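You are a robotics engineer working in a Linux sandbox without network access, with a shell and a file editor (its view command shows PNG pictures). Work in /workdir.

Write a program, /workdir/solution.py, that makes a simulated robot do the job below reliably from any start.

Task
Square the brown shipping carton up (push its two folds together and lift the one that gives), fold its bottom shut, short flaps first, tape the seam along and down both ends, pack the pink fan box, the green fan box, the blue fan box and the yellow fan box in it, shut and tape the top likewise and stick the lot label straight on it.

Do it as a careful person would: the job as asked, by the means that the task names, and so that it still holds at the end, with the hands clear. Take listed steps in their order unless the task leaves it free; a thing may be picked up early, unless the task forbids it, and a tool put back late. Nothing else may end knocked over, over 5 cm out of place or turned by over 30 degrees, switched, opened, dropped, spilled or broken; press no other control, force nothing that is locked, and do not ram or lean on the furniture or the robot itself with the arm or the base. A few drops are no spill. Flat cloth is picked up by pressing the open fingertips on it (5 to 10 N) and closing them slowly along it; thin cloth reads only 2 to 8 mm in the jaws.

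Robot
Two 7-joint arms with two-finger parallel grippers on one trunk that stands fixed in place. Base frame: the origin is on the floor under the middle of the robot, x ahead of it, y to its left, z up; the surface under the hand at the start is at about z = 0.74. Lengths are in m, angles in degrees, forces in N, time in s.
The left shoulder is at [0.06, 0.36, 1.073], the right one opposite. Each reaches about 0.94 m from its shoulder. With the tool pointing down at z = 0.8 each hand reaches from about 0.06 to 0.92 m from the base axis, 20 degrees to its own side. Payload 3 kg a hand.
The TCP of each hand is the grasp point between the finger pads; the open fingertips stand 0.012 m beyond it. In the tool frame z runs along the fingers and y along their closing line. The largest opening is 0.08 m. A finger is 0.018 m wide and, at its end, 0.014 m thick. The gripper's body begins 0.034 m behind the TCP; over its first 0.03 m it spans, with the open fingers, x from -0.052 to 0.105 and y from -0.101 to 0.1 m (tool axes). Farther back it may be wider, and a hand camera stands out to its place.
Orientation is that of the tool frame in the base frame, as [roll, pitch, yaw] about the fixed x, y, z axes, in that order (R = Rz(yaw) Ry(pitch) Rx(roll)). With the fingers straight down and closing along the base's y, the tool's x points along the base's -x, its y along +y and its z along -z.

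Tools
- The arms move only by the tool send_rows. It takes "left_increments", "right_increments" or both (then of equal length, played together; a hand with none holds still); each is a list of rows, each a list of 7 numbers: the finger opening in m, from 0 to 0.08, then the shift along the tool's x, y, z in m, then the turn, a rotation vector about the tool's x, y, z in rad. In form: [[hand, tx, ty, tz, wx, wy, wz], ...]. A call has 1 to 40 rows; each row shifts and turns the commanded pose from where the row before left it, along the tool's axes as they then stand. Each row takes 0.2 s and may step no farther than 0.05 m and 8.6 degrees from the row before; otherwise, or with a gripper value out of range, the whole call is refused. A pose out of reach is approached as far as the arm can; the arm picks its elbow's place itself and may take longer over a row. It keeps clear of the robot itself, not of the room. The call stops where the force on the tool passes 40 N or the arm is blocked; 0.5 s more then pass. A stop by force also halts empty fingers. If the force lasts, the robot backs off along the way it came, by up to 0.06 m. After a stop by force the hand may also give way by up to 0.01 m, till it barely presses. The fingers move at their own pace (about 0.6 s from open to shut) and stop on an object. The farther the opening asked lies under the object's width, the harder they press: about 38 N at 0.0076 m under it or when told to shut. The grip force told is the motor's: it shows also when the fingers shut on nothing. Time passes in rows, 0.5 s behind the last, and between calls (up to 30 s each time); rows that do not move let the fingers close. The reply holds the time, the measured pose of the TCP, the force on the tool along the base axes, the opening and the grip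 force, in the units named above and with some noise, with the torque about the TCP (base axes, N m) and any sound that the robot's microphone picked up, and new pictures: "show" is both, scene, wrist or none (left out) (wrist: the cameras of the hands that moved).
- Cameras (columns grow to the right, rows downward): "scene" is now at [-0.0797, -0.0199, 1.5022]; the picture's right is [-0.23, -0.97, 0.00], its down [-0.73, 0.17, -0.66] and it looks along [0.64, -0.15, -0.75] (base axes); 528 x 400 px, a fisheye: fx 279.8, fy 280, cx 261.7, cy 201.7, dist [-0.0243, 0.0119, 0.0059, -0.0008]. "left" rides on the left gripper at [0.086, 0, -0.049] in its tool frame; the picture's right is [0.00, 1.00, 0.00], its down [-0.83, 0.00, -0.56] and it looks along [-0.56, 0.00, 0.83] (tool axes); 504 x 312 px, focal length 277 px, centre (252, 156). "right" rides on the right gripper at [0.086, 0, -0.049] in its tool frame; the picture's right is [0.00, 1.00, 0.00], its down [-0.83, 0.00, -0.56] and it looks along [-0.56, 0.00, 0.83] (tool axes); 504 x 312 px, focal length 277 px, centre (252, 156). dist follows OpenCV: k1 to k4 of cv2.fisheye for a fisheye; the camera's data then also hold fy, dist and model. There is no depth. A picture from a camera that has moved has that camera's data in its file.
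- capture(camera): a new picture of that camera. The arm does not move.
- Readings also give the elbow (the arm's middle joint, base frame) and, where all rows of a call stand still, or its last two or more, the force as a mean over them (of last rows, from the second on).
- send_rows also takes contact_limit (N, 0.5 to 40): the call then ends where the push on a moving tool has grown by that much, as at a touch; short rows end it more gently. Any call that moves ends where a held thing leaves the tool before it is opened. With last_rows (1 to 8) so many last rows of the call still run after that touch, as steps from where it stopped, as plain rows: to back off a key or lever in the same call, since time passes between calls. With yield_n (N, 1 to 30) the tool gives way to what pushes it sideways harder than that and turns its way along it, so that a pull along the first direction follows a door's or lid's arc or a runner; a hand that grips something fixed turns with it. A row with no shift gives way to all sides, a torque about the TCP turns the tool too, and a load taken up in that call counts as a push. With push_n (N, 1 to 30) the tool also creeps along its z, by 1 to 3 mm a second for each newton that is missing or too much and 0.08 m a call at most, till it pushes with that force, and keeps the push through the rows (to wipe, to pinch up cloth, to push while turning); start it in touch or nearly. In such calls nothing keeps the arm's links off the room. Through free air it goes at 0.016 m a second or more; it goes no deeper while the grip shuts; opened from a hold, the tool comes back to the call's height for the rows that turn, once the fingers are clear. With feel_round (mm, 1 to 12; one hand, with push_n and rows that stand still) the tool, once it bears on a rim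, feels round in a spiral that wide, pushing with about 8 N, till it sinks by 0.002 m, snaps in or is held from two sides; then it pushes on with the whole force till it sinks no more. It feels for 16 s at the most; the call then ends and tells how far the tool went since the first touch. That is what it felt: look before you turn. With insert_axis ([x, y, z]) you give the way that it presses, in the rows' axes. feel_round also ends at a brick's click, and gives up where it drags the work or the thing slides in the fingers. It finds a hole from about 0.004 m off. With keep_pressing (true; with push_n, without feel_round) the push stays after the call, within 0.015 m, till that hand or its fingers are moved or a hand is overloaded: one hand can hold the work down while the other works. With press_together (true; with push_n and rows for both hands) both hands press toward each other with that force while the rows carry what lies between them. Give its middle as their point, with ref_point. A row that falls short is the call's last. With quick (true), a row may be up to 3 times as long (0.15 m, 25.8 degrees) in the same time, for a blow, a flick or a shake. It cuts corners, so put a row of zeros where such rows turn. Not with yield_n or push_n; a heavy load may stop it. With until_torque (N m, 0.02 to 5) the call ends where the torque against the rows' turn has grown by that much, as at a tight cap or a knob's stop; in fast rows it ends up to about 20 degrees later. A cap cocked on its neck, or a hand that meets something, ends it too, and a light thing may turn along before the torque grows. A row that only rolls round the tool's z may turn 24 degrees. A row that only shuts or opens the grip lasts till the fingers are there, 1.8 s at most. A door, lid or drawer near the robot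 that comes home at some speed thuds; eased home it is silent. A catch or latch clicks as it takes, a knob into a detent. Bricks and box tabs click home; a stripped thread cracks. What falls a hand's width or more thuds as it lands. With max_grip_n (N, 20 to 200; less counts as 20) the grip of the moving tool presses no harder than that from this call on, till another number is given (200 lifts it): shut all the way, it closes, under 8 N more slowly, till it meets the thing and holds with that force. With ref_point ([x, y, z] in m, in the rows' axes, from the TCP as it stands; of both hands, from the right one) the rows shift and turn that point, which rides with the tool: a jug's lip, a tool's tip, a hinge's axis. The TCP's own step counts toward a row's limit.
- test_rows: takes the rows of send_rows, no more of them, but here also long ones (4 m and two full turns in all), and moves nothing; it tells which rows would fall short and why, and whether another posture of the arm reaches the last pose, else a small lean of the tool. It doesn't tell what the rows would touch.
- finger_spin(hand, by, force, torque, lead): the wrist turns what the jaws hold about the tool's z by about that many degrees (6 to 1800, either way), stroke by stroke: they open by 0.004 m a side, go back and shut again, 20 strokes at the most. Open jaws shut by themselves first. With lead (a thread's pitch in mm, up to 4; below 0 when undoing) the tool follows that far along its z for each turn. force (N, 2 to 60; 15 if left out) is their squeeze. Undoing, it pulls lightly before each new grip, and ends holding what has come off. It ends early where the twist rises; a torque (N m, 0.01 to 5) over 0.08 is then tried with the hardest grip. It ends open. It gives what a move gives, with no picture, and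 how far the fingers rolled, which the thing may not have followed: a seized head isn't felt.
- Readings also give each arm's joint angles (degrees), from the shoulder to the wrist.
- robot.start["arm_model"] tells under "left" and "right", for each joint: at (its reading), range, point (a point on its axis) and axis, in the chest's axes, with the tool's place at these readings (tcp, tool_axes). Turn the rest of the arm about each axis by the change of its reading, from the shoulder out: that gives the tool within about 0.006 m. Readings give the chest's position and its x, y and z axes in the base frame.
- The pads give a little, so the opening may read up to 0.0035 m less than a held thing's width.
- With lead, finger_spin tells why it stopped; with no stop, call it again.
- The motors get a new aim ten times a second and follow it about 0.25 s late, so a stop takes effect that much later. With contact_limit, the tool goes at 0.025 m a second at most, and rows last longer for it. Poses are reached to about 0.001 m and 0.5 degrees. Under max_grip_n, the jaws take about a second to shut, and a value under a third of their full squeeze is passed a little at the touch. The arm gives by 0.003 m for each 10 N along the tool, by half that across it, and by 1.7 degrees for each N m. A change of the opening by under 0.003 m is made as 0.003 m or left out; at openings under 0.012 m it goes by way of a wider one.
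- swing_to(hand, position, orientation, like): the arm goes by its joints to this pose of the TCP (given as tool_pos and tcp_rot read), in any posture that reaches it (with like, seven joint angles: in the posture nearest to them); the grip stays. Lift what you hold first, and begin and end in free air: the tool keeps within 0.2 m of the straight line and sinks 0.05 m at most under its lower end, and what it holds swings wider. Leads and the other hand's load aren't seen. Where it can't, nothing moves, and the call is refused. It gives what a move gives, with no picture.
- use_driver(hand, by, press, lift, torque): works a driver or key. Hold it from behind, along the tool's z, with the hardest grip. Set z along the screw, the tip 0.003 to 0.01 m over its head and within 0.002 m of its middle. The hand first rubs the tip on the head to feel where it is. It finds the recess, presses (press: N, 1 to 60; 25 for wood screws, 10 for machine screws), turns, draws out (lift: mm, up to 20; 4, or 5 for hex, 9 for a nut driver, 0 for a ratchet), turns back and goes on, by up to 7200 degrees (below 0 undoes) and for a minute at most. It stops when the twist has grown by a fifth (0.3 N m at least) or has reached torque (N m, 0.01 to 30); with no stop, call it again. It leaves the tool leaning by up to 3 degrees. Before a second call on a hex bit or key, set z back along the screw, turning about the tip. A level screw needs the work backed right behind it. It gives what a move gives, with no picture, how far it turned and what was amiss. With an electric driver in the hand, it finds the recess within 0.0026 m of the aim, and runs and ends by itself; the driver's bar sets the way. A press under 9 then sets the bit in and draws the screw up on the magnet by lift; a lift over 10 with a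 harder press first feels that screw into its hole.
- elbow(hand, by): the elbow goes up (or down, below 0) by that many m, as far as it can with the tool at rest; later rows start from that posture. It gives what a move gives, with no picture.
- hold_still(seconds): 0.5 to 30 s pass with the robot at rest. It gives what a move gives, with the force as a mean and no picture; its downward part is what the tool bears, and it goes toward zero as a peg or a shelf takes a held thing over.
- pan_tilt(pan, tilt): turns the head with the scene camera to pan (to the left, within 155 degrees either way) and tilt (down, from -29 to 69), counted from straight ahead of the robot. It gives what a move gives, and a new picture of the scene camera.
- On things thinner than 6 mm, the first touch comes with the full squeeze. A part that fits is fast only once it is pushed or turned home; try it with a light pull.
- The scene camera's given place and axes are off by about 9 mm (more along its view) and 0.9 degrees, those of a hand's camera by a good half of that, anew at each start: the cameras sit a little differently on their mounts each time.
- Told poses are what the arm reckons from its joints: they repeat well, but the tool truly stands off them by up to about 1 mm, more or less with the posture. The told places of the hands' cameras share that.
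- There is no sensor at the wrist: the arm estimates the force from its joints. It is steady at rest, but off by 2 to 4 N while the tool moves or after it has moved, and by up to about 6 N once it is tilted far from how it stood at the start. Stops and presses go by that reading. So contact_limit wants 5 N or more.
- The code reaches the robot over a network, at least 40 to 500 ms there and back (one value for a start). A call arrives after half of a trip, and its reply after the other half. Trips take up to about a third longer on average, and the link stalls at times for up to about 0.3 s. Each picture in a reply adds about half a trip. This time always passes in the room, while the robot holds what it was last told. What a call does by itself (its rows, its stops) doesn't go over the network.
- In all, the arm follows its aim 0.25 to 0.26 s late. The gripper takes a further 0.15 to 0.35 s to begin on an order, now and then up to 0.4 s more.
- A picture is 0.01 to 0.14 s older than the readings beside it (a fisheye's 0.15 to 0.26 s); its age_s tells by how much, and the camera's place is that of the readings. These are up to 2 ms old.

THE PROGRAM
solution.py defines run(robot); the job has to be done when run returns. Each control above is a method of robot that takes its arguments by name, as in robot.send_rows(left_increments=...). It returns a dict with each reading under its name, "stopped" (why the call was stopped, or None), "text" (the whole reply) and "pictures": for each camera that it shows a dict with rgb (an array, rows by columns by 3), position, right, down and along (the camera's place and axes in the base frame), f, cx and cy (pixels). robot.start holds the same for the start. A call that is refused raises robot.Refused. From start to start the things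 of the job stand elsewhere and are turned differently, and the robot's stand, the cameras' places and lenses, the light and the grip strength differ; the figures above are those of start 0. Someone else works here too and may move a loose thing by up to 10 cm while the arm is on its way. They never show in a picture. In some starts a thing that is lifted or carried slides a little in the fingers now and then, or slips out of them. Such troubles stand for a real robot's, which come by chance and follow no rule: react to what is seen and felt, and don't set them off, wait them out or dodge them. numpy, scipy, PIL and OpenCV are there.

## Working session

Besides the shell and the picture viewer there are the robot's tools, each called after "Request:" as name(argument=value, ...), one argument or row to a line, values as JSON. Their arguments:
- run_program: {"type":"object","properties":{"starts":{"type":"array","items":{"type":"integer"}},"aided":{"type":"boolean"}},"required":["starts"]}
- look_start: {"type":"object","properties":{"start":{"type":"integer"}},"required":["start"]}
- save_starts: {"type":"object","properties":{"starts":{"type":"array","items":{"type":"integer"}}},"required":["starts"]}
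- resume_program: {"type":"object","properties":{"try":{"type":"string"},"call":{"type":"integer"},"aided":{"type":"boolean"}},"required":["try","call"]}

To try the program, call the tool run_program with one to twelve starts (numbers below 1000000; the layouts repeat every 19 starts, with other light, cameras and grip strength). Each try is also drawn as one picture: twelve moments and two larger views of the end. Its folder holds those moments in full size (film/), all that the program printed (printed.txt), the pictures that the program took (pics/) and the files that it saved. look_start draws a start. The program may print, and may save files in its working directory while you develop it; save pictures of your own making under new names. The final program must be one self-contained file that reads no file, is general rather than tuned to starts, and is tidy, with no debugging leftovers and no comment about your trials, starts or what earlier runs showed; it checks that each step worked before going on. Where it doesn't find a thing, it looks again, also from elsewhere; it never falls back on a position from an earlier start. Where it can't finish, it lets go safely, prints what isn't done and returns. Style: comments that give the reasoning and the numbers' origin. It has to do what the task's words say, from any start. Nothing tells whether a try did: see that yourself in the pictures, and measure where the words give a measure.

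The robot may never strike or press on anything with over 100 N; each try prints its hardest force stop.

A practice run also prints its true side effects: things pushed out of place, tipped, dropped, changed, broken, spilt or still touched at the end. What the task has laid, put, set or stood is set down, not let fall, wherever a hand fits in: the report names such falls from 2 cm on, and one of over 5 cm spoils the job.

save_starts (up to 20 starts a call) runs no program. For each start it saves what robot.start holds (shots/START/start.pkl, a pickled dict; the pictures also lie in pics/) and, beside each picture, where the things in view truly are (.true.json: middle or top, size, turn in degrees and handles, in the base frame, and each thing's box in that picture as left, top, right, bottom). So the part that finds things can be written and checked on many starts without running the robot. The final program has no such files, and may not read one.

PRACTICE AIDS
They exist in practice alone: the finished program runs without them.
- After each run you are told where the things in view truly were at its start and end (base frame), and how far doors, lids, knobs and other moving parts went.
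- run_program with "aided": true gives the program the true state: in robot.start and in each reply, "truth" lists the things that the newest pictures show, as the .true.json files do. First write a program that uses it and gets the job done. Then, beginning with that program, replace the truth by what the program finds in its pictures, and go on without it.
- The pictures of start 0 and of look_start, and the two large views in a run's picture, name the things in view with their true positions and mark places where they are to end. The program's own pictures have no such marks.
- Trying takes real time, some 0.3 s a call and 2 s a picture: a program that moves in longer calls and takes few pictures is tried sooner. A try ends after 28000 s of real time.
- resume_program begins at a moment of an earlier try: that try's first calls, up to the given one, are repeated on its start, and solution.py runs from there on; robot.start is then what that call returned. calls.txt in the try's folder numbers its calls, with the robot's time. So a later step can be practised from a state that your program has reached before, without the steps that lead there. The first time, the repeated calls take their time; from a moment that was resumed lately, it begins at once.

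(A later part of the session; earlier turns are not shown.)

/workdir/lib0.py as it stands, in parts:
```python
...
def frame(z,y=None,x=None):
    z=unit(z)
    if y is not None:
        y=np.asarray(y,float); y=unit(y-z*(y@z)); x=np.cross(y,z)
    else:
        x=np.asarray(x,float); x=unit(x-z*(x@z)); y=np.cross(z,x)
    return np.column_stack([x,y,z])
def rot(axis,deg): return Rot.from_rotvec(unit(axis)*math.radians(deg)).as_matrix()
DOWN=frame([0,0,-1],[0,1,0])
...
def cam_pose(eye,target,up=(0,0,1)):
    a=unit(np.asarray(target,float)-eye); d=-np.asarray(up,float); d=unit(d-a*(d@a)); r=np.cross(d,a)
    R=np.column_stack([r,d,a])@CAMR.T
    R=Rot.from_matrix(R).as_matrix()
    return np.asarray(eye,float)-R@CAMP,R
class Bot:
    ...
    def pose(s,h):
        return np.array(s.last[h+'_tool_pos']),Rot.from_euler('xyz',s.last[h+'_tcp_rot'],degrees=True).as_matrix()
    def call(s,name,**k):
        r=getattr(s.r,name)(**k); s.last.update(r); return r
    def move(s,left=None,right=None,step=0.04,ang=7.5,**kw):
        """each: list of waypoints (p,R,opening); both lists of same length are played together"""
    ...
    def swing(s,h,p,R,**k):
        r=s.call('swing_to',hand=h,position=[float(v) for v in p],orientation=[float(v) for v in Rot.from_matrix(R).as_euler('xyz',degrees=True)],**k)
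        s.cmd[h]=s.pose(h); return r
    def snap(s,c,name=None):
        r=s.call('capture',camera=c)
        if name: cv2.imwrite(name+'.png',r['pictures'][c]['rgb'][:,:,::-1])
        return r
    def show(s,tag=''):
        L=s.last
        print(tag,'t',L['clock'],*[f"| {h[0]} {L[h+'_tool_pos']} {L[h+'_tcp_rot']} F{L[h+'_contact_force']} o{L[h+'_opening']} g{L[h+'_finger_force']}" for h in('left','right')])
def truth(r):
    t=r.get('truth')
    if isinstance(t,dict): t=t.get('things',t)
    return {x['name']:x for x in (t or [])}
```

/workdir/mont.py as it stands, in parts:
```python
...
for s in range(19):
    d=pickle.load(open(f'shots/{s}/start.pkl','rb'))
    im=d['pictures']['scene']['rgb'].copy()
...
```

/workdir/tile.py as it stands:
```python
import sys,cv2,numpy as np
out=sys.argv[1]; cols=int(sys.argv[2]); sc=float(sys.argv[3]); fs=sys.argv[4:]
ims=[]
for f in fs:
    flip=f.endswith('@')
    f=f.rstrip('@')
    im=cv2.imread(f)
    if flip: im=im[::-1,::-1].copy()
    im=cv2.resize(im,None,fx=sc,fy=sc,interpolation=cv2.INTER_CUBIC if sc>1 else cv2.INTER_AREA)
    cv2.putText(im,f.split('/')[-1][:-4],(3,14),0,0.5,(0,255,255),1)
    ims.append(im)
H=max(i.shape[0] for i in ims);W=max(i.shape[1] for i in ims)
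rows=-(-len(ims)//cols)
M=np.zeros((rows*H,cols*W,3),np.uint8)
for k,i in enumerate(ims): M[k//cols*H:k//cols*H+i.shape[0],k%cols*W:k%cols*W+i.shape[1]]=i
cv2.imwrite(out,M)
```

View /workdir/v/a.png

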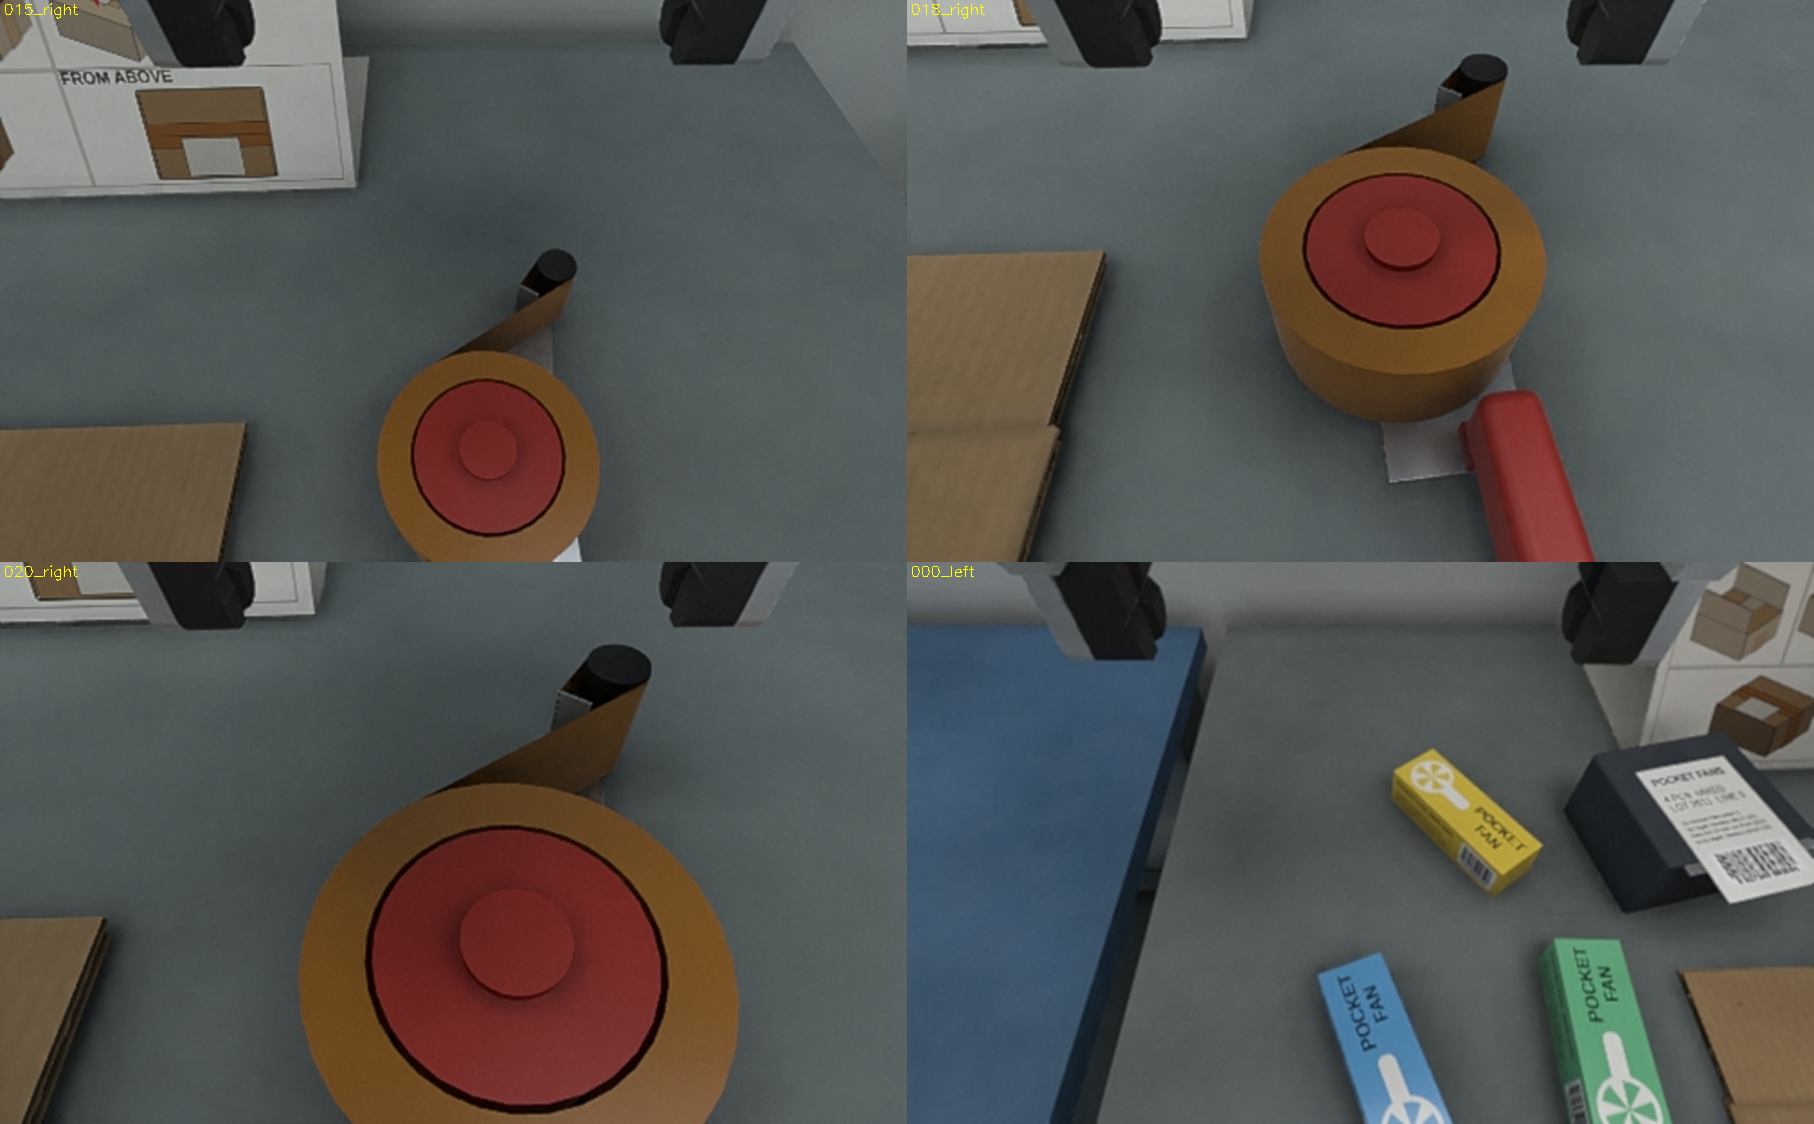

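View /workdir/runs/003_start1/film.png

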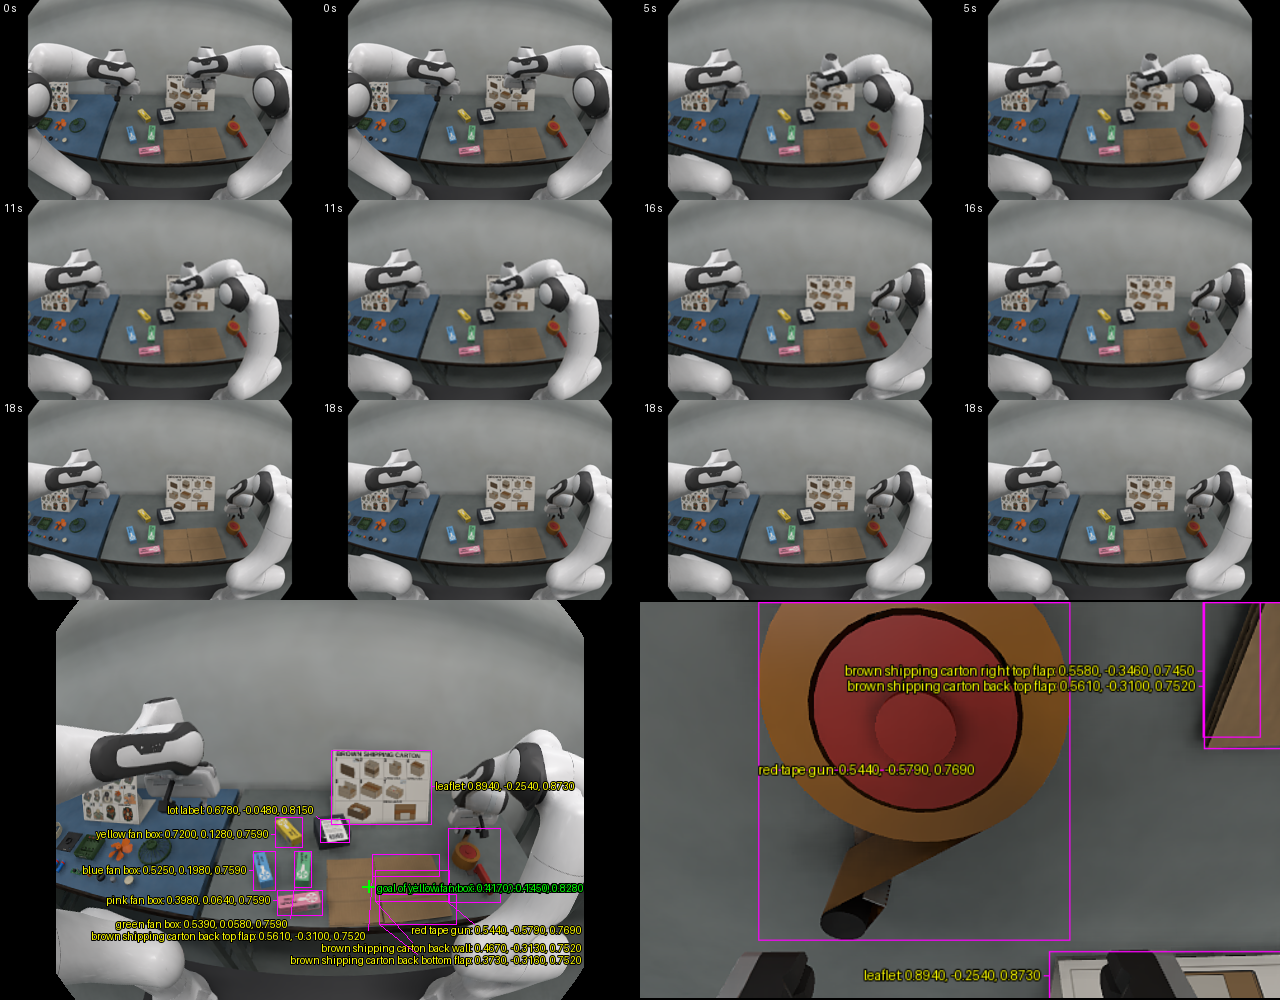

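```bash
cd /workdir; cat > e1.py <<'E'
def look(b,h,eye,tg,up,name):
    p,R=cam_pose(np.array(eye,float),tg,up=up)
    r=b.move(**{h:(p,R)}); b.show(name)
    r=b.snap(h)
    import pickle; pickle.dump(r['pictures'][h],open(name+'.pkl','wb'))
    cv2.imwrite(name+'.png',r['pictures'][h]['rgb'][:,:,::-1])
    return r
def run(robot):
    b=Bot(robot)
    U=(-1,0,0)
    b.move(left=([0.45,0.35,1.1],DOWN))
    r=look(b,'right',[0.62,-0.52,1.10],[0.62,-0.52,0.74],U,'g0'); print(truth(r).get('red tape gun'))
    look(b,'right',[0.70,-0.50,0.96],[0.70,-0.50,0.74],U,'g1')
    look(b,'right',[0.76,-0.50,0.92],[0.76,-0.50,0.74],U,'g2')
    look(b,'right',[0.74,-0.42,0.93],[0.74,-0.50,0.77],(0,-1,0),'g3')
    look(b,'right',[0.74,-0.58,0.93],[0.74,-0.50,0.77],(0,1,0),'g4')
    look(b,'right',[0.55,-0.52,0.98],[0.55,-0.52,0.74],U,'g5')
    look(b,'right',[0.5,-0.2,1.15],[0.55,-0.2,0.74],U,'c0')
    look(b,'right',[0.32,-0.15,0.88],[0.42,-0.15,0.74],U,'c1')
    look(b,'right',[0.32,-0.34,0.88],[0.42,-0.34,0.74],U,'c2')
    look(b,'right',[0.32,0.0,0.88],[0.42,0.0,0.74],U,'c3')
    b.move(right=([0.45,-0.35,1.1],DOWN))
    look(b,'left',[0.69,0.13,1.02],[0.69,0.13,0.74],U,'f0')
    look(b,'left',[0.52,0.13,0.93],[0.66,0.13,0.8],U,'f1')
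E
cat lib0.py e1.py > solution.py
```

```text
(no output)
```

Request:
run_program(
  starts=[4],
  aided=true,
)

```text
start 4: the program ran to its end; ended at 47 s after 26 calls; force stops 0; side effects: none; picture: runs/004_start4/film.png
truly, at the start (base frame, m): brown shipping carton middle [0.545, -0.085, 0.742], turned -90.0 degrees; pink fan box middle [0.51, 0.115, 0.759], turned 0.0 degrees; brown shipping carton inside top [0.5, -0.085, 0.828], turned -90.0 degrees; green fan box middle [0.643, 0.307, 0.759], turned 76.0 degrees; blue fan box middle [0.512, 0.334, 0.759], turned 163.0 degrees; yellow fan box middle [0.744, 0.33, 0.759], turned -110.0 degrees; lot label middle [0.695, 0.13, 0.815], turned -90.0 degrees; brown shipping carton left wall middle [0.545, -0.05, 0.749], turned to 2.0 degrees (shut 90.0, open 0.0); brown shipping carton left bottom flap middle [0.455, -0.05, 0.749], turned to 0.0 degrees (shut 90.0, open 0.0); brown shipping carton front bottom flap middle [0.451, -0.085, 0.742], turned to 0.0 degrees (shut 90.0, open 0.0); brown shipping carton left top flap middle [0.635, -0.05, 0.749], turned to 0.0 degrees (shut 90.0, open 0.0); brown shipping carton back wall middle [0.545, -0.255, 0.752], turned to 178.0 degrees (shut 90.0, open 0.0); brown shipping carton front top flap middle [0.639, -0.085, 0.742], turned to 0.0 degrees (shut 90.0, open 0.0); brown shipping carton back bottom flap middle [0.451, -0.255, 0.752], turned to 0.0 degrees (shut 90.0, open 0.0); brown shipping carton back top flap middle [0.639, -0.255, 0.752], turned to 0.0 degrees (shut 90.0, open 0.0); label feeder middle [0.721, 0.13, 0.777], turned -90.0 degrees
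truly, at the end (base frame, m): brown shipping carton middle [0.545, -0.085, 0.742], turned -90.0 degrees; pink fan box middle [0.51, 0.115, 0.759], turned 0.0 degrees; brown shipping carton inside top [0.5, -0.085, 0.828], turned -90.0 degrees; green fan box middle [0.643, 0.307, 0.759], turned 76.0 degrees; blue fan box middle [0.512, 0.334, 0.759], turned 163.0 degrees; yellow fan box middle [0.744, 0.33, 0.759], turned -110.0 degrees; lot label middle [0.695, 0.13, 0.815], turned -90.0 degrees; label feeder middle [0.721, 0.13, 0.777], turned -90.0 degrees; brown shipping carton left top flap middle [0.635, -0.05, 0.749], turned to 0.0 degrees (shut 90.0, open 0.0); brown shipping carton left wall middle [0.545, -0.05, 0.749], turned to 2.0 degrees (shut 90.0, open 0.0); brown shipping carton front top flap middle [0.639, -0.085, 0.742], turned to 0.0 degrees (shut 90.0, open 0.0); brown shipping carton left bottom flap middle [0.455, -0.05, 0.749], turned to 0.0 degrees (shut 90.0, open 0.0); brown shipping carton front bottom flap middle [0.451, -0.085, 0.742], turned to 0.0 degrees (shut 90.0, open 0.0); brown shipping carton back top flap middle [0.639, -0.255, 0.752], turned to 0.0 degrees (shut 90.0, open 0.0); brown shipping carton back wall middle [0.545, -0.255, 0.752], turned to 178.0 degrees (shut 90.0, open 0.0)
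truly, parts that move: brown shipping carton left wall turns from 90 (shut) to 0 (open) degrees: 2 at the start, 2 to 2 on the way, 2 at the end; brown shipping carton left bottom flap turns from 90 (shut) to 0 (open) degrees: 0 at the start, 0 to 0 on the way, 0 at the end; brown shipping carton front bottom flap turns from 90 (shut) to 0 (open) degrees: 0 at the start, 0 to 0 on the way, 0 at the end; brown shipping carton left top flap turns from 90 (shut) to 0 (open) degrees: 0 at the start, 0 to 0 on the way, 0 at the end; brown shipping carton back wall turns from 90 (shut) to 0 (open) degrees: 178 at the start, 178 to 178 on the way, 178 at the end; brown shipping carton front top flap turns from 90 (shut) to 0 (open) degrees: 0 at the start, 0 to 0 on the way, 0 at the end; brown shipping carton back bottom flap turns from 90 (shut) to 0 (open) degrees: 0 at the start, 0 to 0 on the way, 0 at the end; brown shipping carton back top flap turns from 90 (shut) to 0 (open) degrees: 0 at the start, 0 to 0 on the way, 0 at the end
g0 t 5.4 | l [0.4496, 0.3499, 1.0997] [-180.0, 0.0, 180.0] F[-0.6, 2.5, -1.7] o0.0801 g0.1 | r [0.6634, -0.5188, 1.0113] [-179.9, -34.1, -179.9] F[1.8, -0.3, -1.3] o0.0801 g0.0
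{'name': 'red tape gun', 'centre': [0.589, -0.511, 0.769], 'size': [0.307, 0.125, 0.058], 'yaw': 10.0, 'tilt': 0, 'foot_top_z': [0.74, 0.798], 'handles': [[0.5, -0.544, 0.769]]}
g1 t 8.8 | l [0.4497, 0.3499, 1.0997] [-180.0, 0.0, 180.0] F[-1.2, 3.2, -1.5] o0.0801 g0.0 | r [0.7201, -0.5053, 0.9083] [180.0, -34.1, -179.8] F[1.5, -0.3, -0.8] o0.0801 g0.2
g2 t 10.5 | l [0.4498, 0.3498, 1.0997] [-180.0, 0.0, 180.0] F[-1.5, 2.9, -1.2] o0.0801 g0.1 | r [0.7211, -0.5054, 0.9073] [-179.9, -34.1, -179.8] F[2.4, -0.6, -1.6] o0.0801 g0.1
g3 t 14.8 | l [0.4496, 0.3499, 1.0998] [-180.0, 0.0, 180.0] F[-1.5, 2.0, -1.9] o0.0801 g0.0 | r [0.6567, -0.4254, 0.9069] [-179.9, -60.8, -90.0] F[0.4, -1.3, -0.7] o0.0801 g0.0
g4 t 18.3 | l [0.4502, 0.3495, 1.0998] [-180.0, 0.0, 180.0] F[0.0, 4.8, 0.2] o0.0801 g0.2 | r [0.6572, -0.4894, 0.9067] [-179.9, -60.3, -161.8] F[2.5, -2.7, -1.3] o0.0801 g0.1
g5 t 22.9 | l [0.4499, 0.3499, 1.0998] [-180.0, 0.0, 180.0] F[0.5, 2.4, -0.3] o0.0801 g0.1 | r [0.6466, -0.6465, 0.9674] [-179.7, -34.5, -71.6] F[0.8, -1.1, -0.4] o0.0801 g0.0
c0 t 26.5 | l [0.4498, 0.35, 1.0996] [-180.0, 0.0, 180.0] F[-1.2, 1.2, -1.3] o0.0801 g0.0 | r [0.3544, -0.7842, 1.1433] [-179.4, -27.3, -71.6] F[1.0, 0.1, -1.3] o0.0801 g0.0
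c1 t 29.6 | l [0.4496, 0.3502, 1.0997] [-180.0, 0.0, 180.0] F[-1.2, 2.2, -1.2] o0.0801 g0.0 | r [0.354, -0.9402, 0.9085] [-179.6, 1.3, -71.6] F[0.1, -0.3, -0.6] o0.0801 g0.1
c2 t 32.1 | l [0.4494, 0.3496, 1.0999] [-180.0, 0.0, 180.0] F[-2.3, 3.2, -0.6] o0.0801 g0.1 | r [0.5341, -0.881, 0.9087] [179.8, 1.3, -71.8] F[0.3, 0.0, -1.8] o0.0801 g0.0
c3 t 35.6 | l [0.4497, 0.3494, 1.0996] [-180.0, 0.0, 180.0] F[-3.1, 2.9, -1.8] o0.0801 g0.1 | r [0.2108, -0.9882, 0.9083] [-179.9, 1.3, -71.7] F[0.9, -0.1, -1.0] o0.0801 g0.1
f0 t 43.1 | l [0.7112, 0.1466, 0.9435] [-179.9, -31.6, 179.7] F[-0.9, -0.1, -1.2] o0.0801 g0.0 | r [0.5297, -0.8362, 1.1758] [-179.9, 0.3, -71.6] F[0.9, -0.1, -0.5] o0.0801 g0.1
f1 t 46.4 | l [0.594, 0.1466, 0.909] [-179.9, 15.6, -179.8] F[-0.7, 3.9, -0.1] o0.0801 g0.1 | r [0.5297, -0.8364, 1.1756] [-179.9, 0.3, -71.7] F[0.9, -1.1, -1.7] o0.0801 g0.1
```

```bash
cd /workdir/runs/004_start4; ls; python3 /workdir/tile.py /workdir/v/a.png 2 1.8 g0.png g1.png g3.png g4.png f0.png f1.png
```

```text
c0.pkl
c0.png
c1.pkl
c1.png
c2.pkl
c2.png
c3.pkl
c3.png
calls.txt
f0.pkl
f0.png
f1.pkl
f1.png
film
film.png
g0.pkl
g0.png
g1.pkl
g1.png
g2.pkl
g2.png
g3.pkl
g3.png
g4.pkl
g4.png
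g5.pkl
g5.png
pics
printed.txt
solution.py
```

View /workdir/v/a.png

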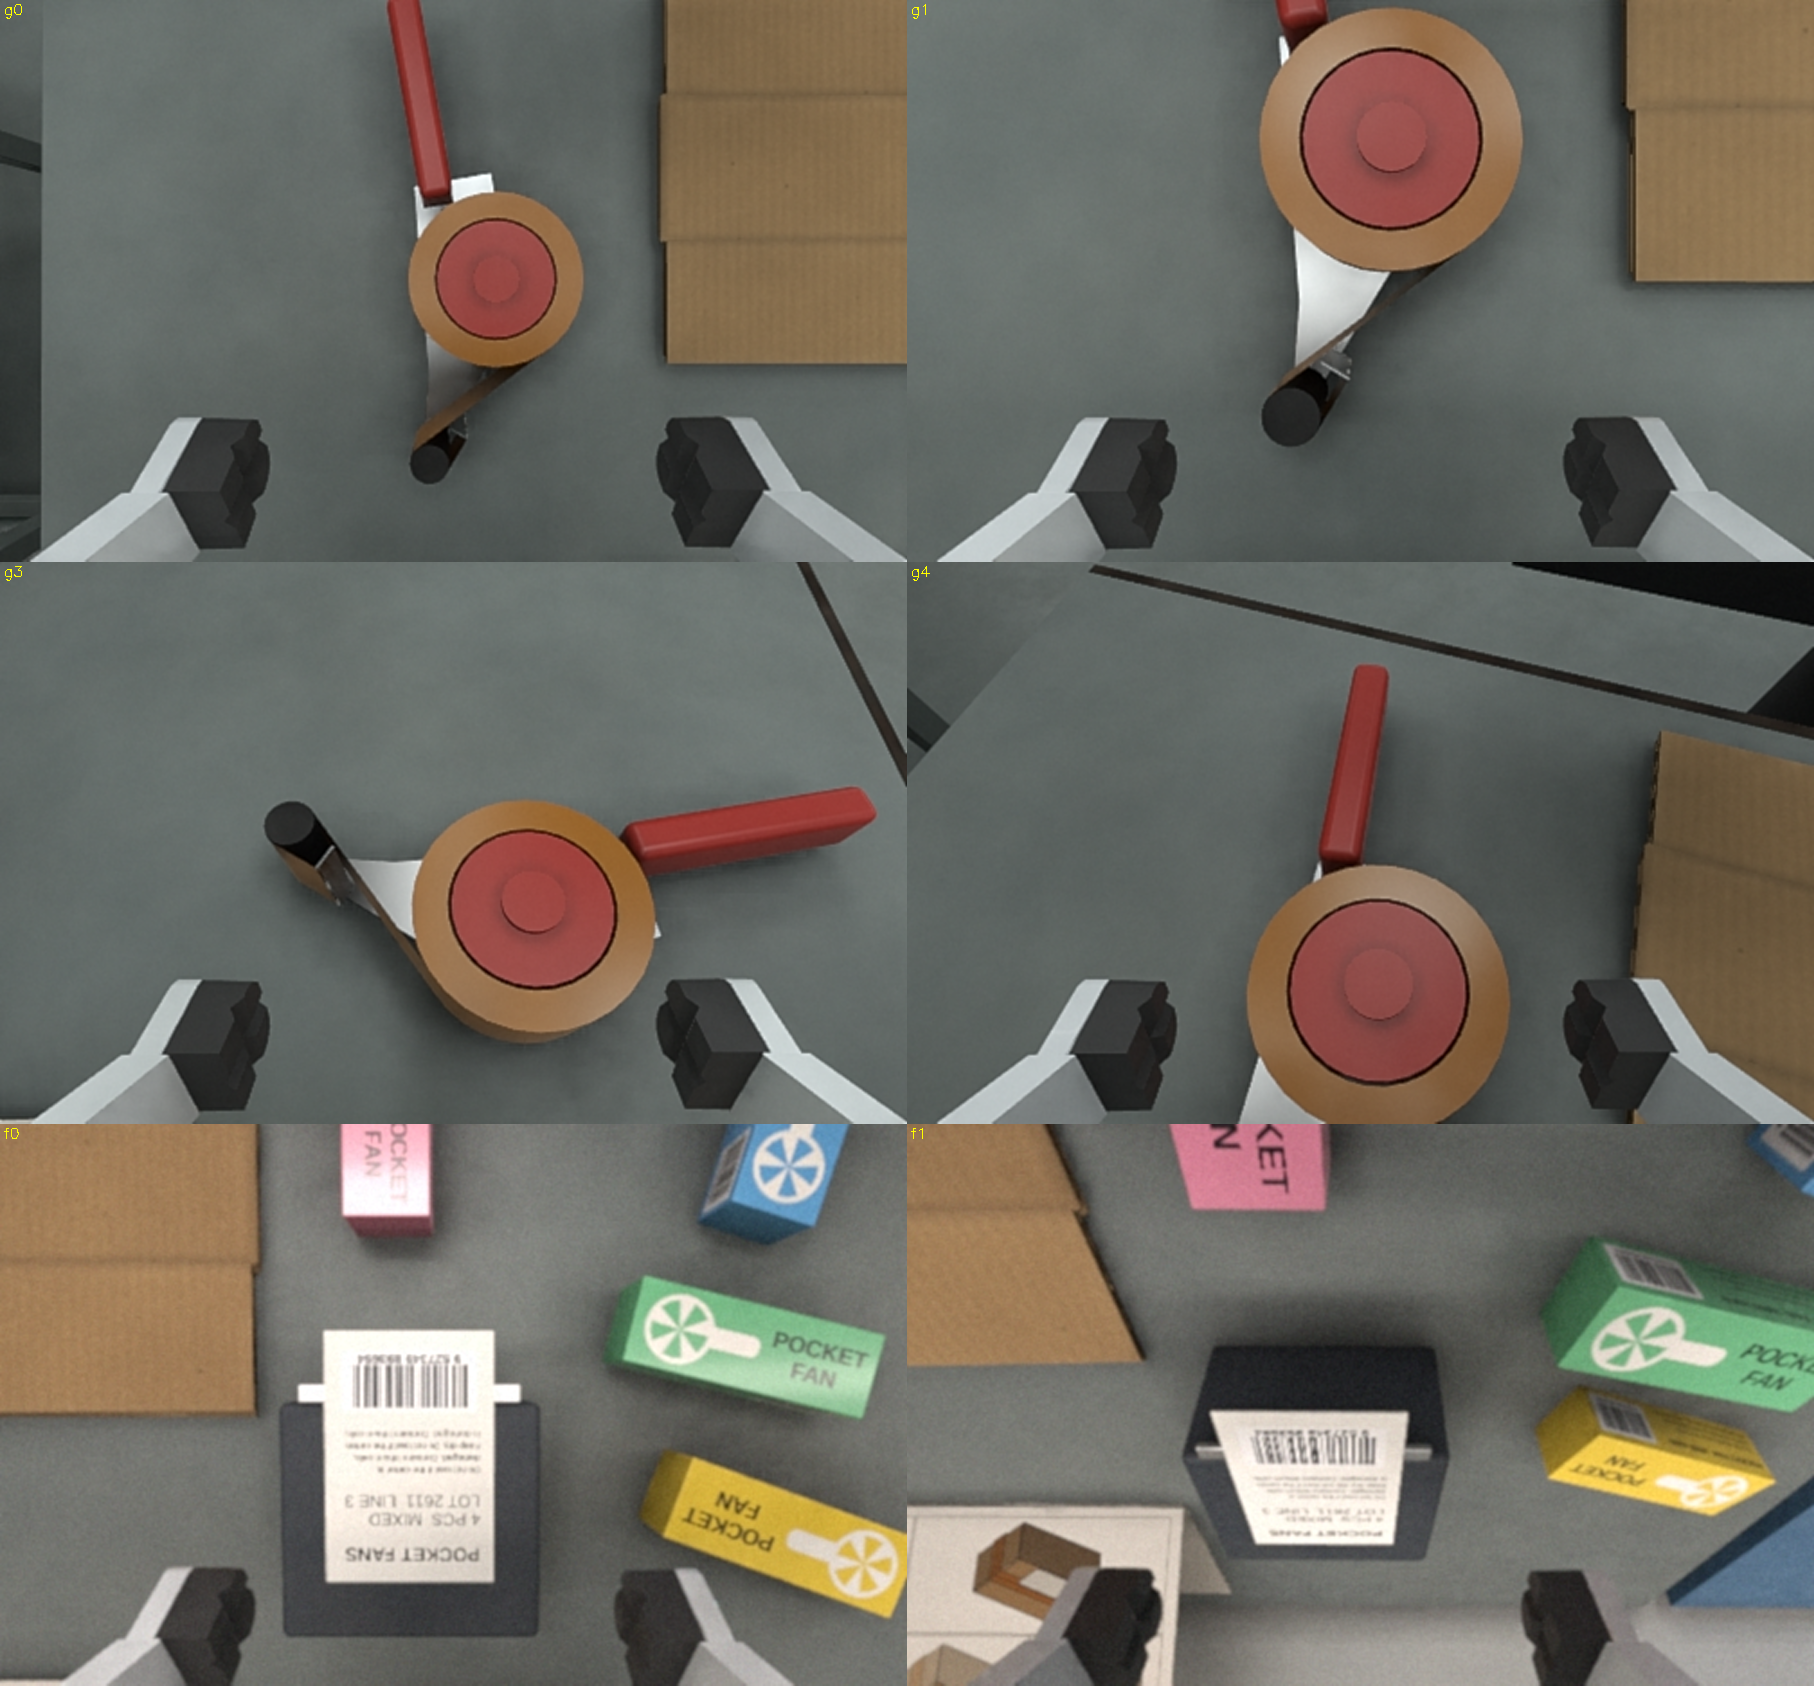

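```bash
cd /workdir; cat > viz.py <<'E'
import numpy as np, cv2, pickle, json
def load(f):
    if f.endswith('.pkl'): return pickle.load(open(f,'rb'))
    c=json.load(open(f[:-4]+'.json'))
    for k in('position','right','down','along'): c[k]=np.array(c[k])
    c['rgb']=cv2.imread(f)[:,:,::-1].copy(); return c
def project(c,P):
    d=np.asarray(P,float)-c['position']; x=d@c['right']; y=d@c['down']; z=d@c['along']
    if c.get('model')=='fisheye':
        r=np.hypot(x,y); th=np.arctan2(r,z); k=c['dist']; t=th*(1+k[0]*th**2+k[1]*th**4+k[2]*th**6+k[3]*th**8); s=t/np.maximum(r,1e-9)
        return np.stack([c['cx']+c['f']*x*s,c['cy']+c['fy']*y*s],-1)
    z=np.maximum(z,1e-6)
    return np.stack([c['cx']+c['f']*x/z,c['cy']+c['f']*y/z],-1)
def ortho(c,o,ex,ey,xr,yr,res,grid=0.01):
    """picture of plane o+x*ex+y*ey; x to the right, y up"""
    xs=np.arange(xr[0],xr[1],res); ys=np.arange(yr[1],yr[0],-res)
    P=np.asarray(o)+xs[None,:,None]*np.asarray(ex)+ys[:,None,None]*np.asarray(ey)
    uv=project(c,P).astype(np.float32)
    im=cv2.remap(c['rgb'],uv[...,0],uv[...,1],cv2.INTER_CUBIC)[:,:,::-1].copy()
    if grid:
        ov=im.copy()
        for k in range(int(np.ceil(xr[0]/grid)),int(xr[1]/grid)+1):
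            u=int(round((k*grid-xr[0])/res)); cv2.line(ov,(u,0),(u,im.shape[0]),(0,255,255) if k%5==0 else (200,200,200),1)
            if k%5==0 or grid/res>35: cv2.putText(im,f'{k*grid*1000:.0f}',(u+2,12),0,0.4,(0,255,255),1);cv2.putText(ov,f'{k*grid*1000:.0f}',(u+2,12),0,0.4,(0,255,255),1)
        for k in range(int(np.ceil(yr[0]/grid)),int(yr[1]/grid)+1):
            v=int(round((yr[1]-k*grid)/res)); cv2.line(ov,(0,v),(im.shape[1],v),(0,255,255) if k%5==0 else (200,200,200),1)
            if k%5==0 or grid/res>35: cv2.putText(im,f'{k*grid*1000:.0f}',(2,v-2),0,0.4,(0,255,255),1);cv2.putText(ov,f'{k*grid*1000:.0f}',(2,v-2),0,0.4,(0,255,255),1)
        im=cv2.addWeighted(im,0.7,ov,0.3,0)
    return im
E
python3 - <<'E'
from viz import *
a=np.radians(10); ex=np.array([np.cos(a),np.sin(a),0]); ey=np.array([-np.sin(a),np.cos(a),0])
ims=[]
for n in ['g0','g3','g4']:
    c=load(f'runs/004_start4/{n}.pkl')
    c['rgb']=np.clip((c['rgb']/255.)**0.6*255,0,255).astype(np.uint8)
    ims.append(ortho(c,[0.589,-0.511,0.794],ex,ey,(-0.17,0.18),(-0.07,0.07),0.00025))
cv2.imwrite('v/a.png',np.vstack(ims))
E
```

```text
(no output)
```

View /workdir/v/a.png

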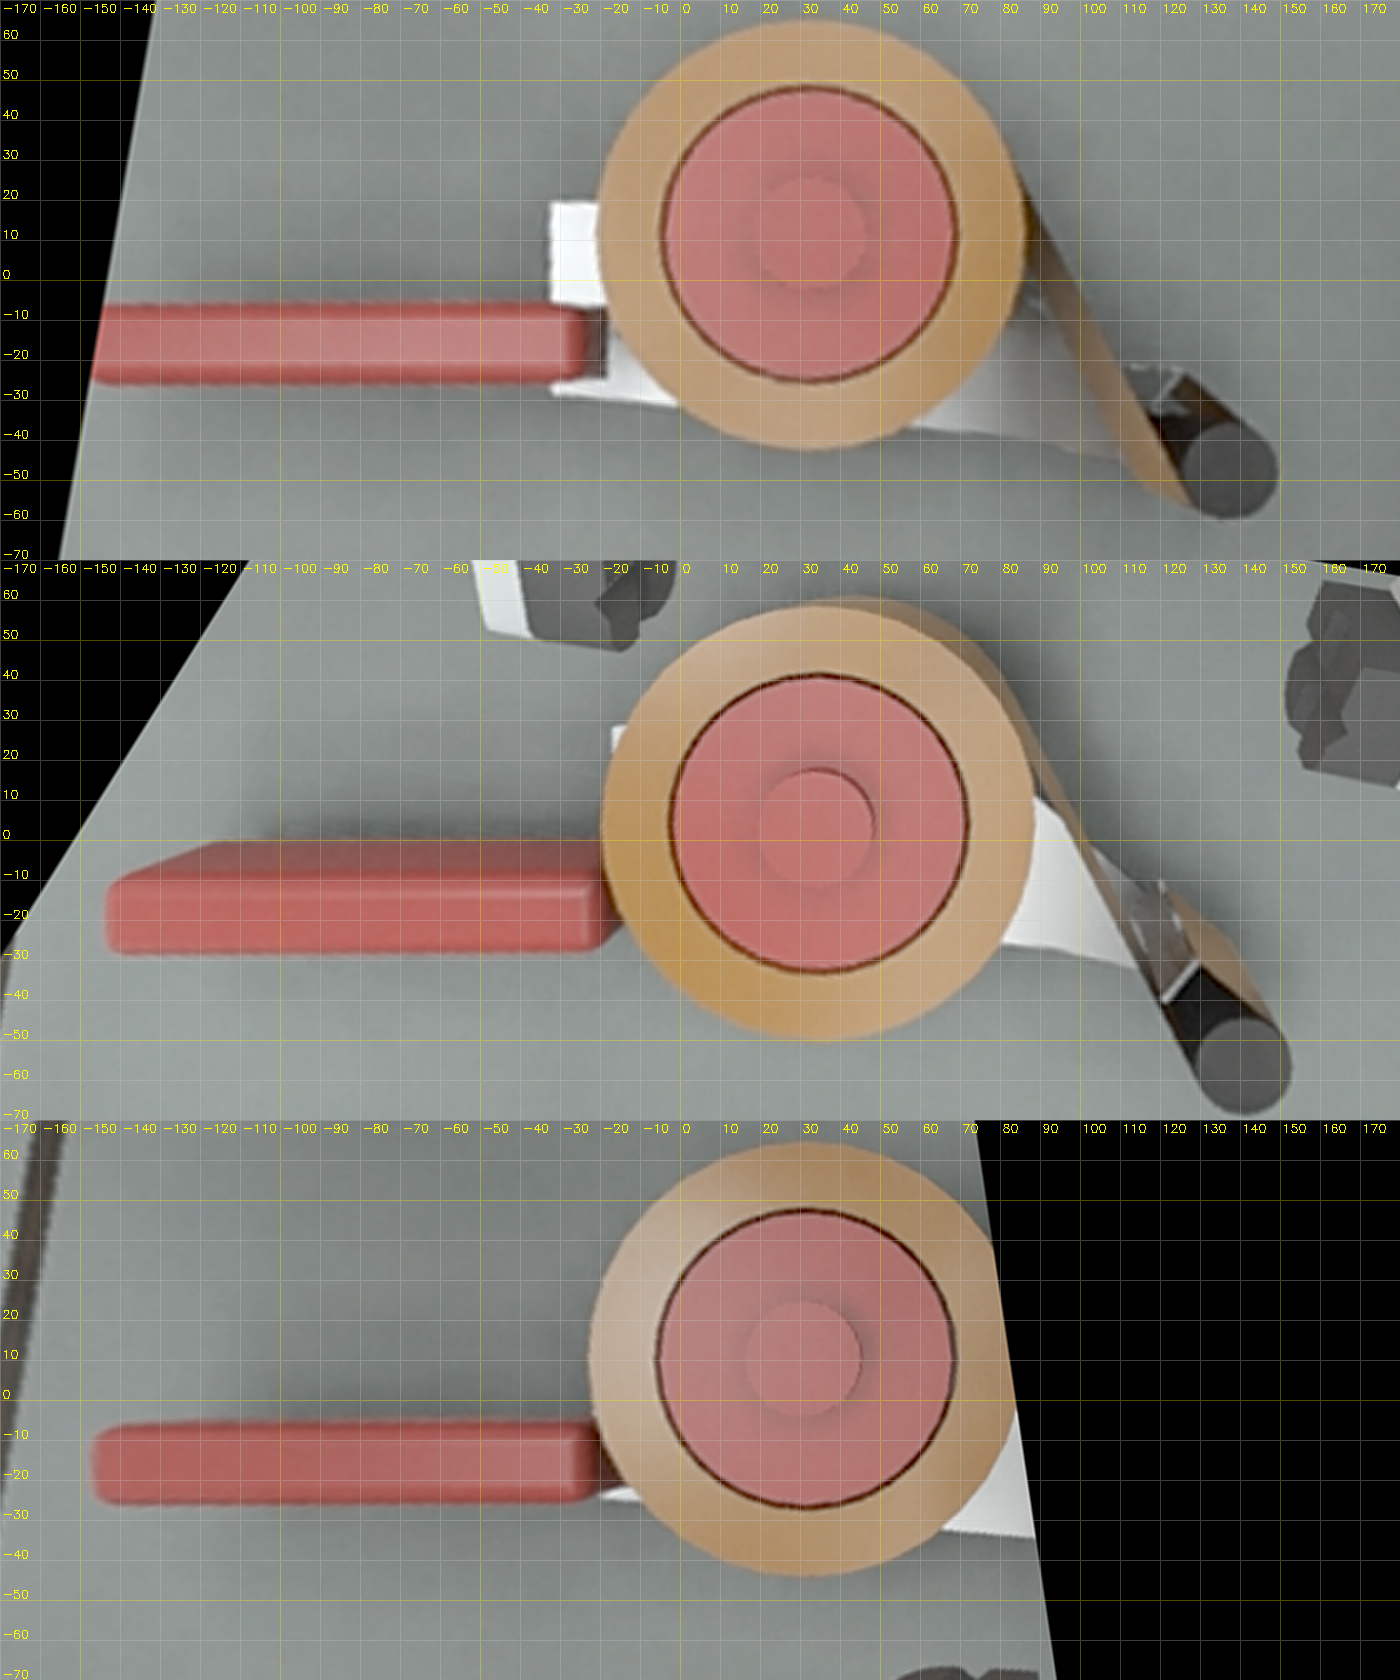

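```bash
cd /workdir; python3 - <<'E'
from viz import *
ims=[]
for s in range(19):
    c=pickle.load(open(f'shots/{s}/start.pkl','rb'))['pictures']['scene']
    im=ortho(c,[0,0,0.74],[0,-1,0],[1,0,0],(-0.55,0.9),(0.2,1.15),0.0032,grid=0.1)
    cv2.putText(im,str(s),(25,40),0,0.8,(0,0,255),2)
    ims.append(im)
ims.append(ims[0]*0)
cv2.imwrite('v/a.png',np.vstack([np.hstack(ims[k:k+4]) for k in range(0,20,4)]))
E
```

```text
(no output)
```

View /workdir/v/a.png

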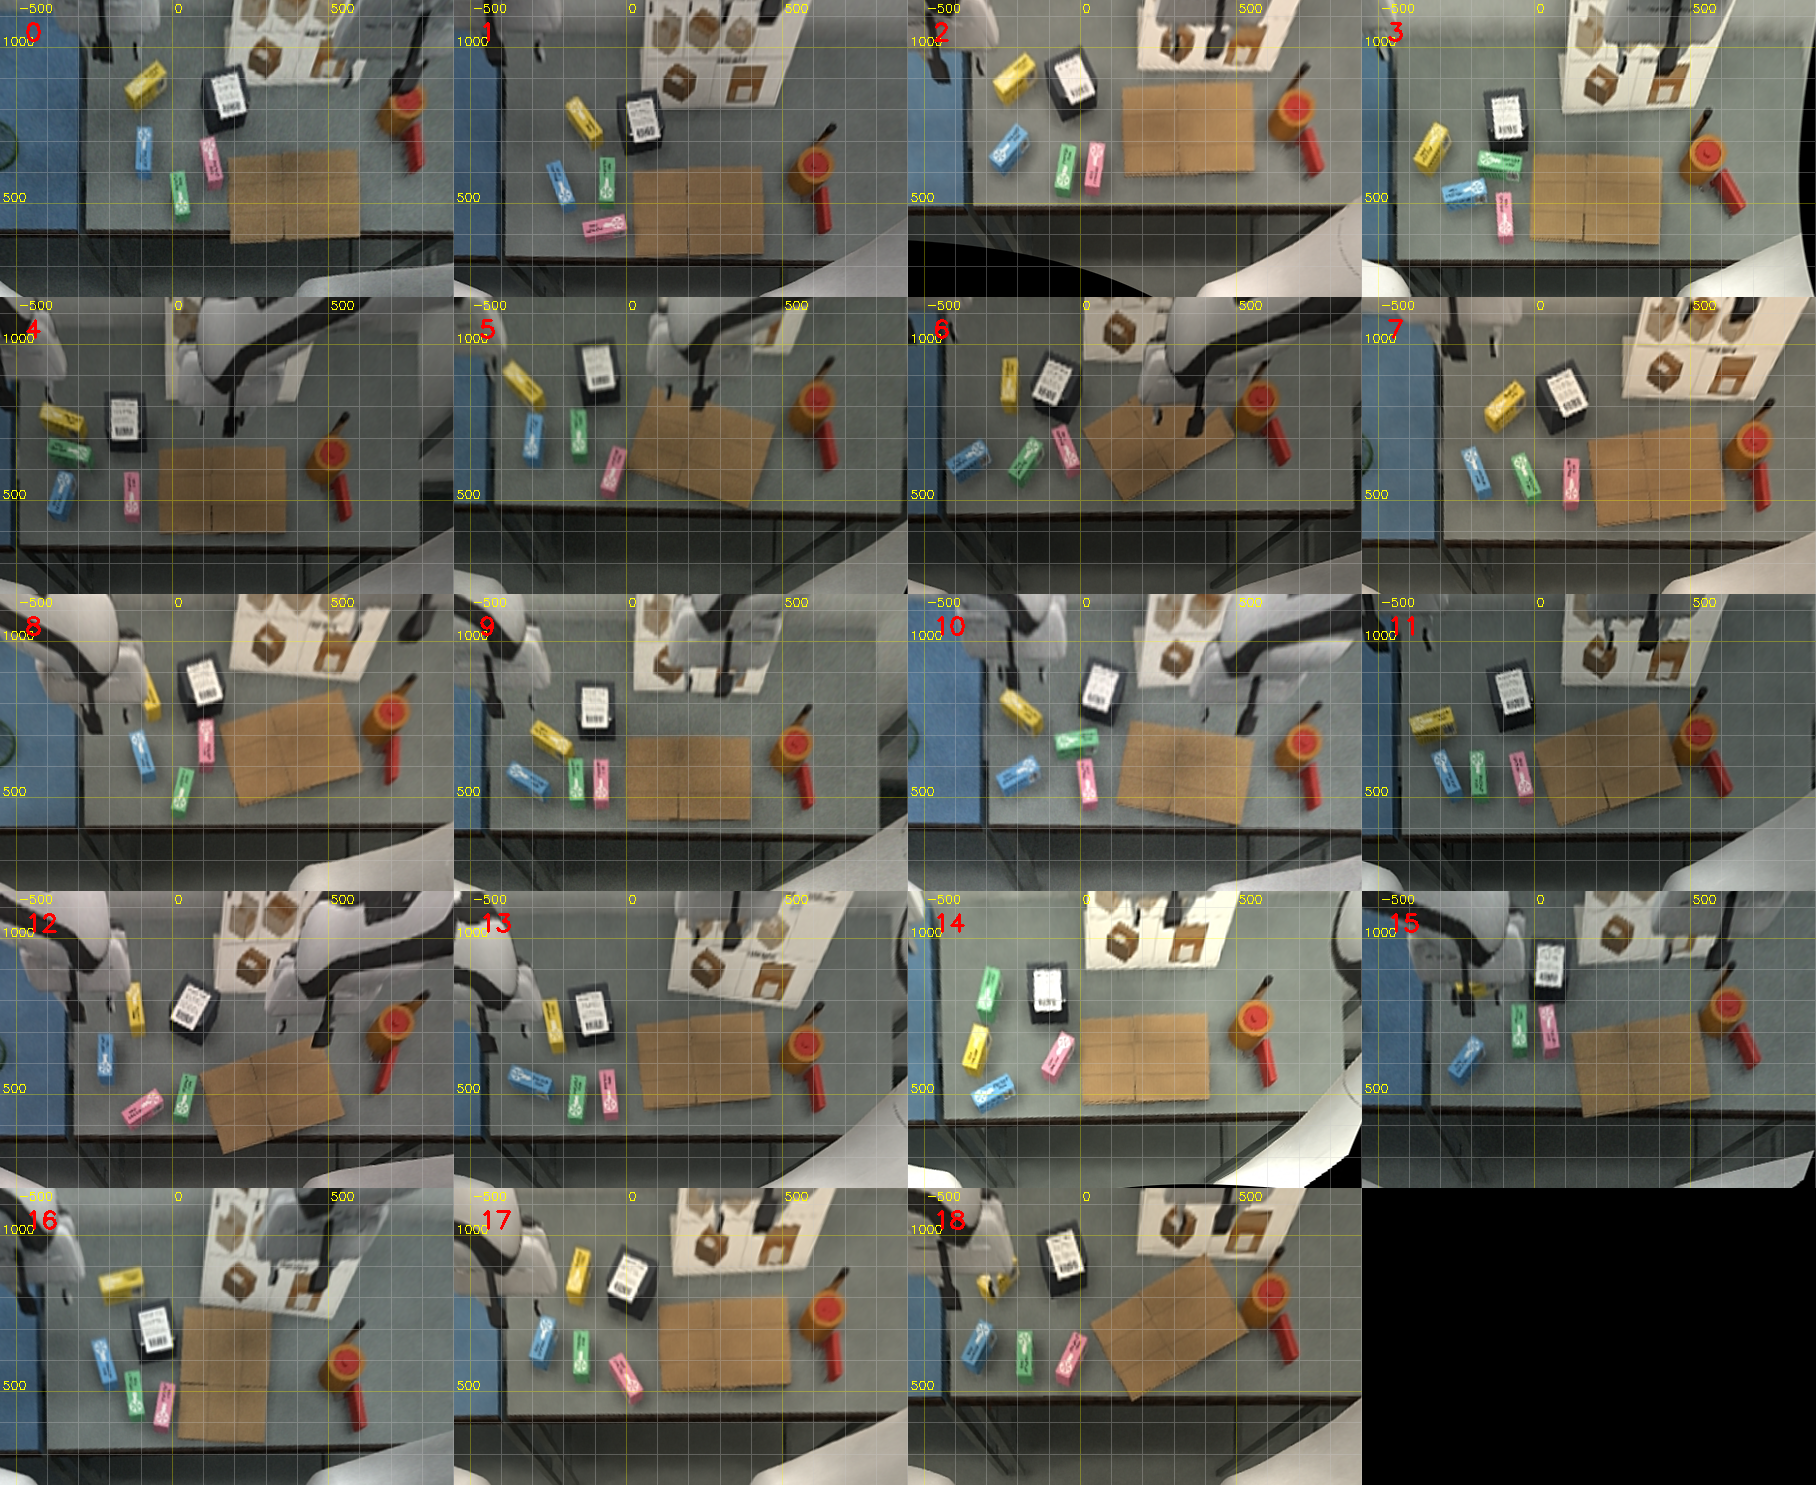

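```bash
cd /workdir; cat > e1.py <<'E'
import pickle
def keep(b,h,name):
    r=b.snap(h)
    pickle.dump((r['pictures'][h]),open(name+'.pkl','wb'))
    cv2.imwrite(name+'.png',r['pictures'][h]['rgb'][:,:,::-1]); b.show(name)
def run(robot):
    b=Bot(robot)
    b.move(left=([0.45,0.3,1.1],DOWN),right=([0.5,-0.1,1.1],DOWN))
    r=robot.test_rows(right_increments=[[0.08,-0.6,0,0,0,0,0]]); print(r)
    r=b.move(right=([1.1,-0.1,1.1],DOWN)); print(r['text'],r['stopped'],r.keys())
    b.cmd['right']=b.pose('right')
    b.move(right=([0.5,-0.1,1.1],DOWN))
    # look at the right hand from the left
    p,R=cam_pose(np.array([0.5,0.22,1.12]),[0.5,-0.1,1.12],up=(0,0,-1))
    b.move(left=(p,R)); keep(b,'left','h0')
    b.move(right=([0.5,-0.1,1.1],rot([0,0,1],90)@DOWN)); keep(b,'left','h1')
    b.move(right=([0.5,-0.1,1.1],rot([0,0,1],90)@DOWN,0.0)); b.move(right=(None,None,0.0));b.move(right=(None,None,0.0)); keep(b,'left','h2')
    b.move(right=([0.5,-0.1,1.1],frame([0,1,0],[1,0,0]),0.08)); keep(b,'left','h3')
    b.move(right=([0.5,-0.1,1.1],DOWN,0.0),left=([0.45,0.3,1.1],DOWN))
    b.move(right=([0.78,-0.2,0.85],DOWN,0.0))
    b.move(right=([0.76,-0.2,0.77],DOWN,0.0))
    r=b.move(right=([0.76,-0.2,0.73],DOWN,0.0),step=0.003,contact_limit=6); print(r['text'])
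    for k in range(3):
        r=b.call('send_rows',right_increments=[[0,0,0,0,0,0,0]]*2); b.show('still')
    for k in range(4):
        r=b.call('send_rows',right_increments=[[0,0,0,0.001,0,0,0]]); b.show('down')
        r=b.call('send_rows',right_increments=[[0,0,0,0,0,0,0]]*2); b.show('still')
    print(r['text'])
    r=b.call('send_rows',right_increments=[[0,0,0,-0.02,0,0,0]]); b.show('up')
E
cat lib0.py e1.py > solution.py
```

```text
(no output)
```

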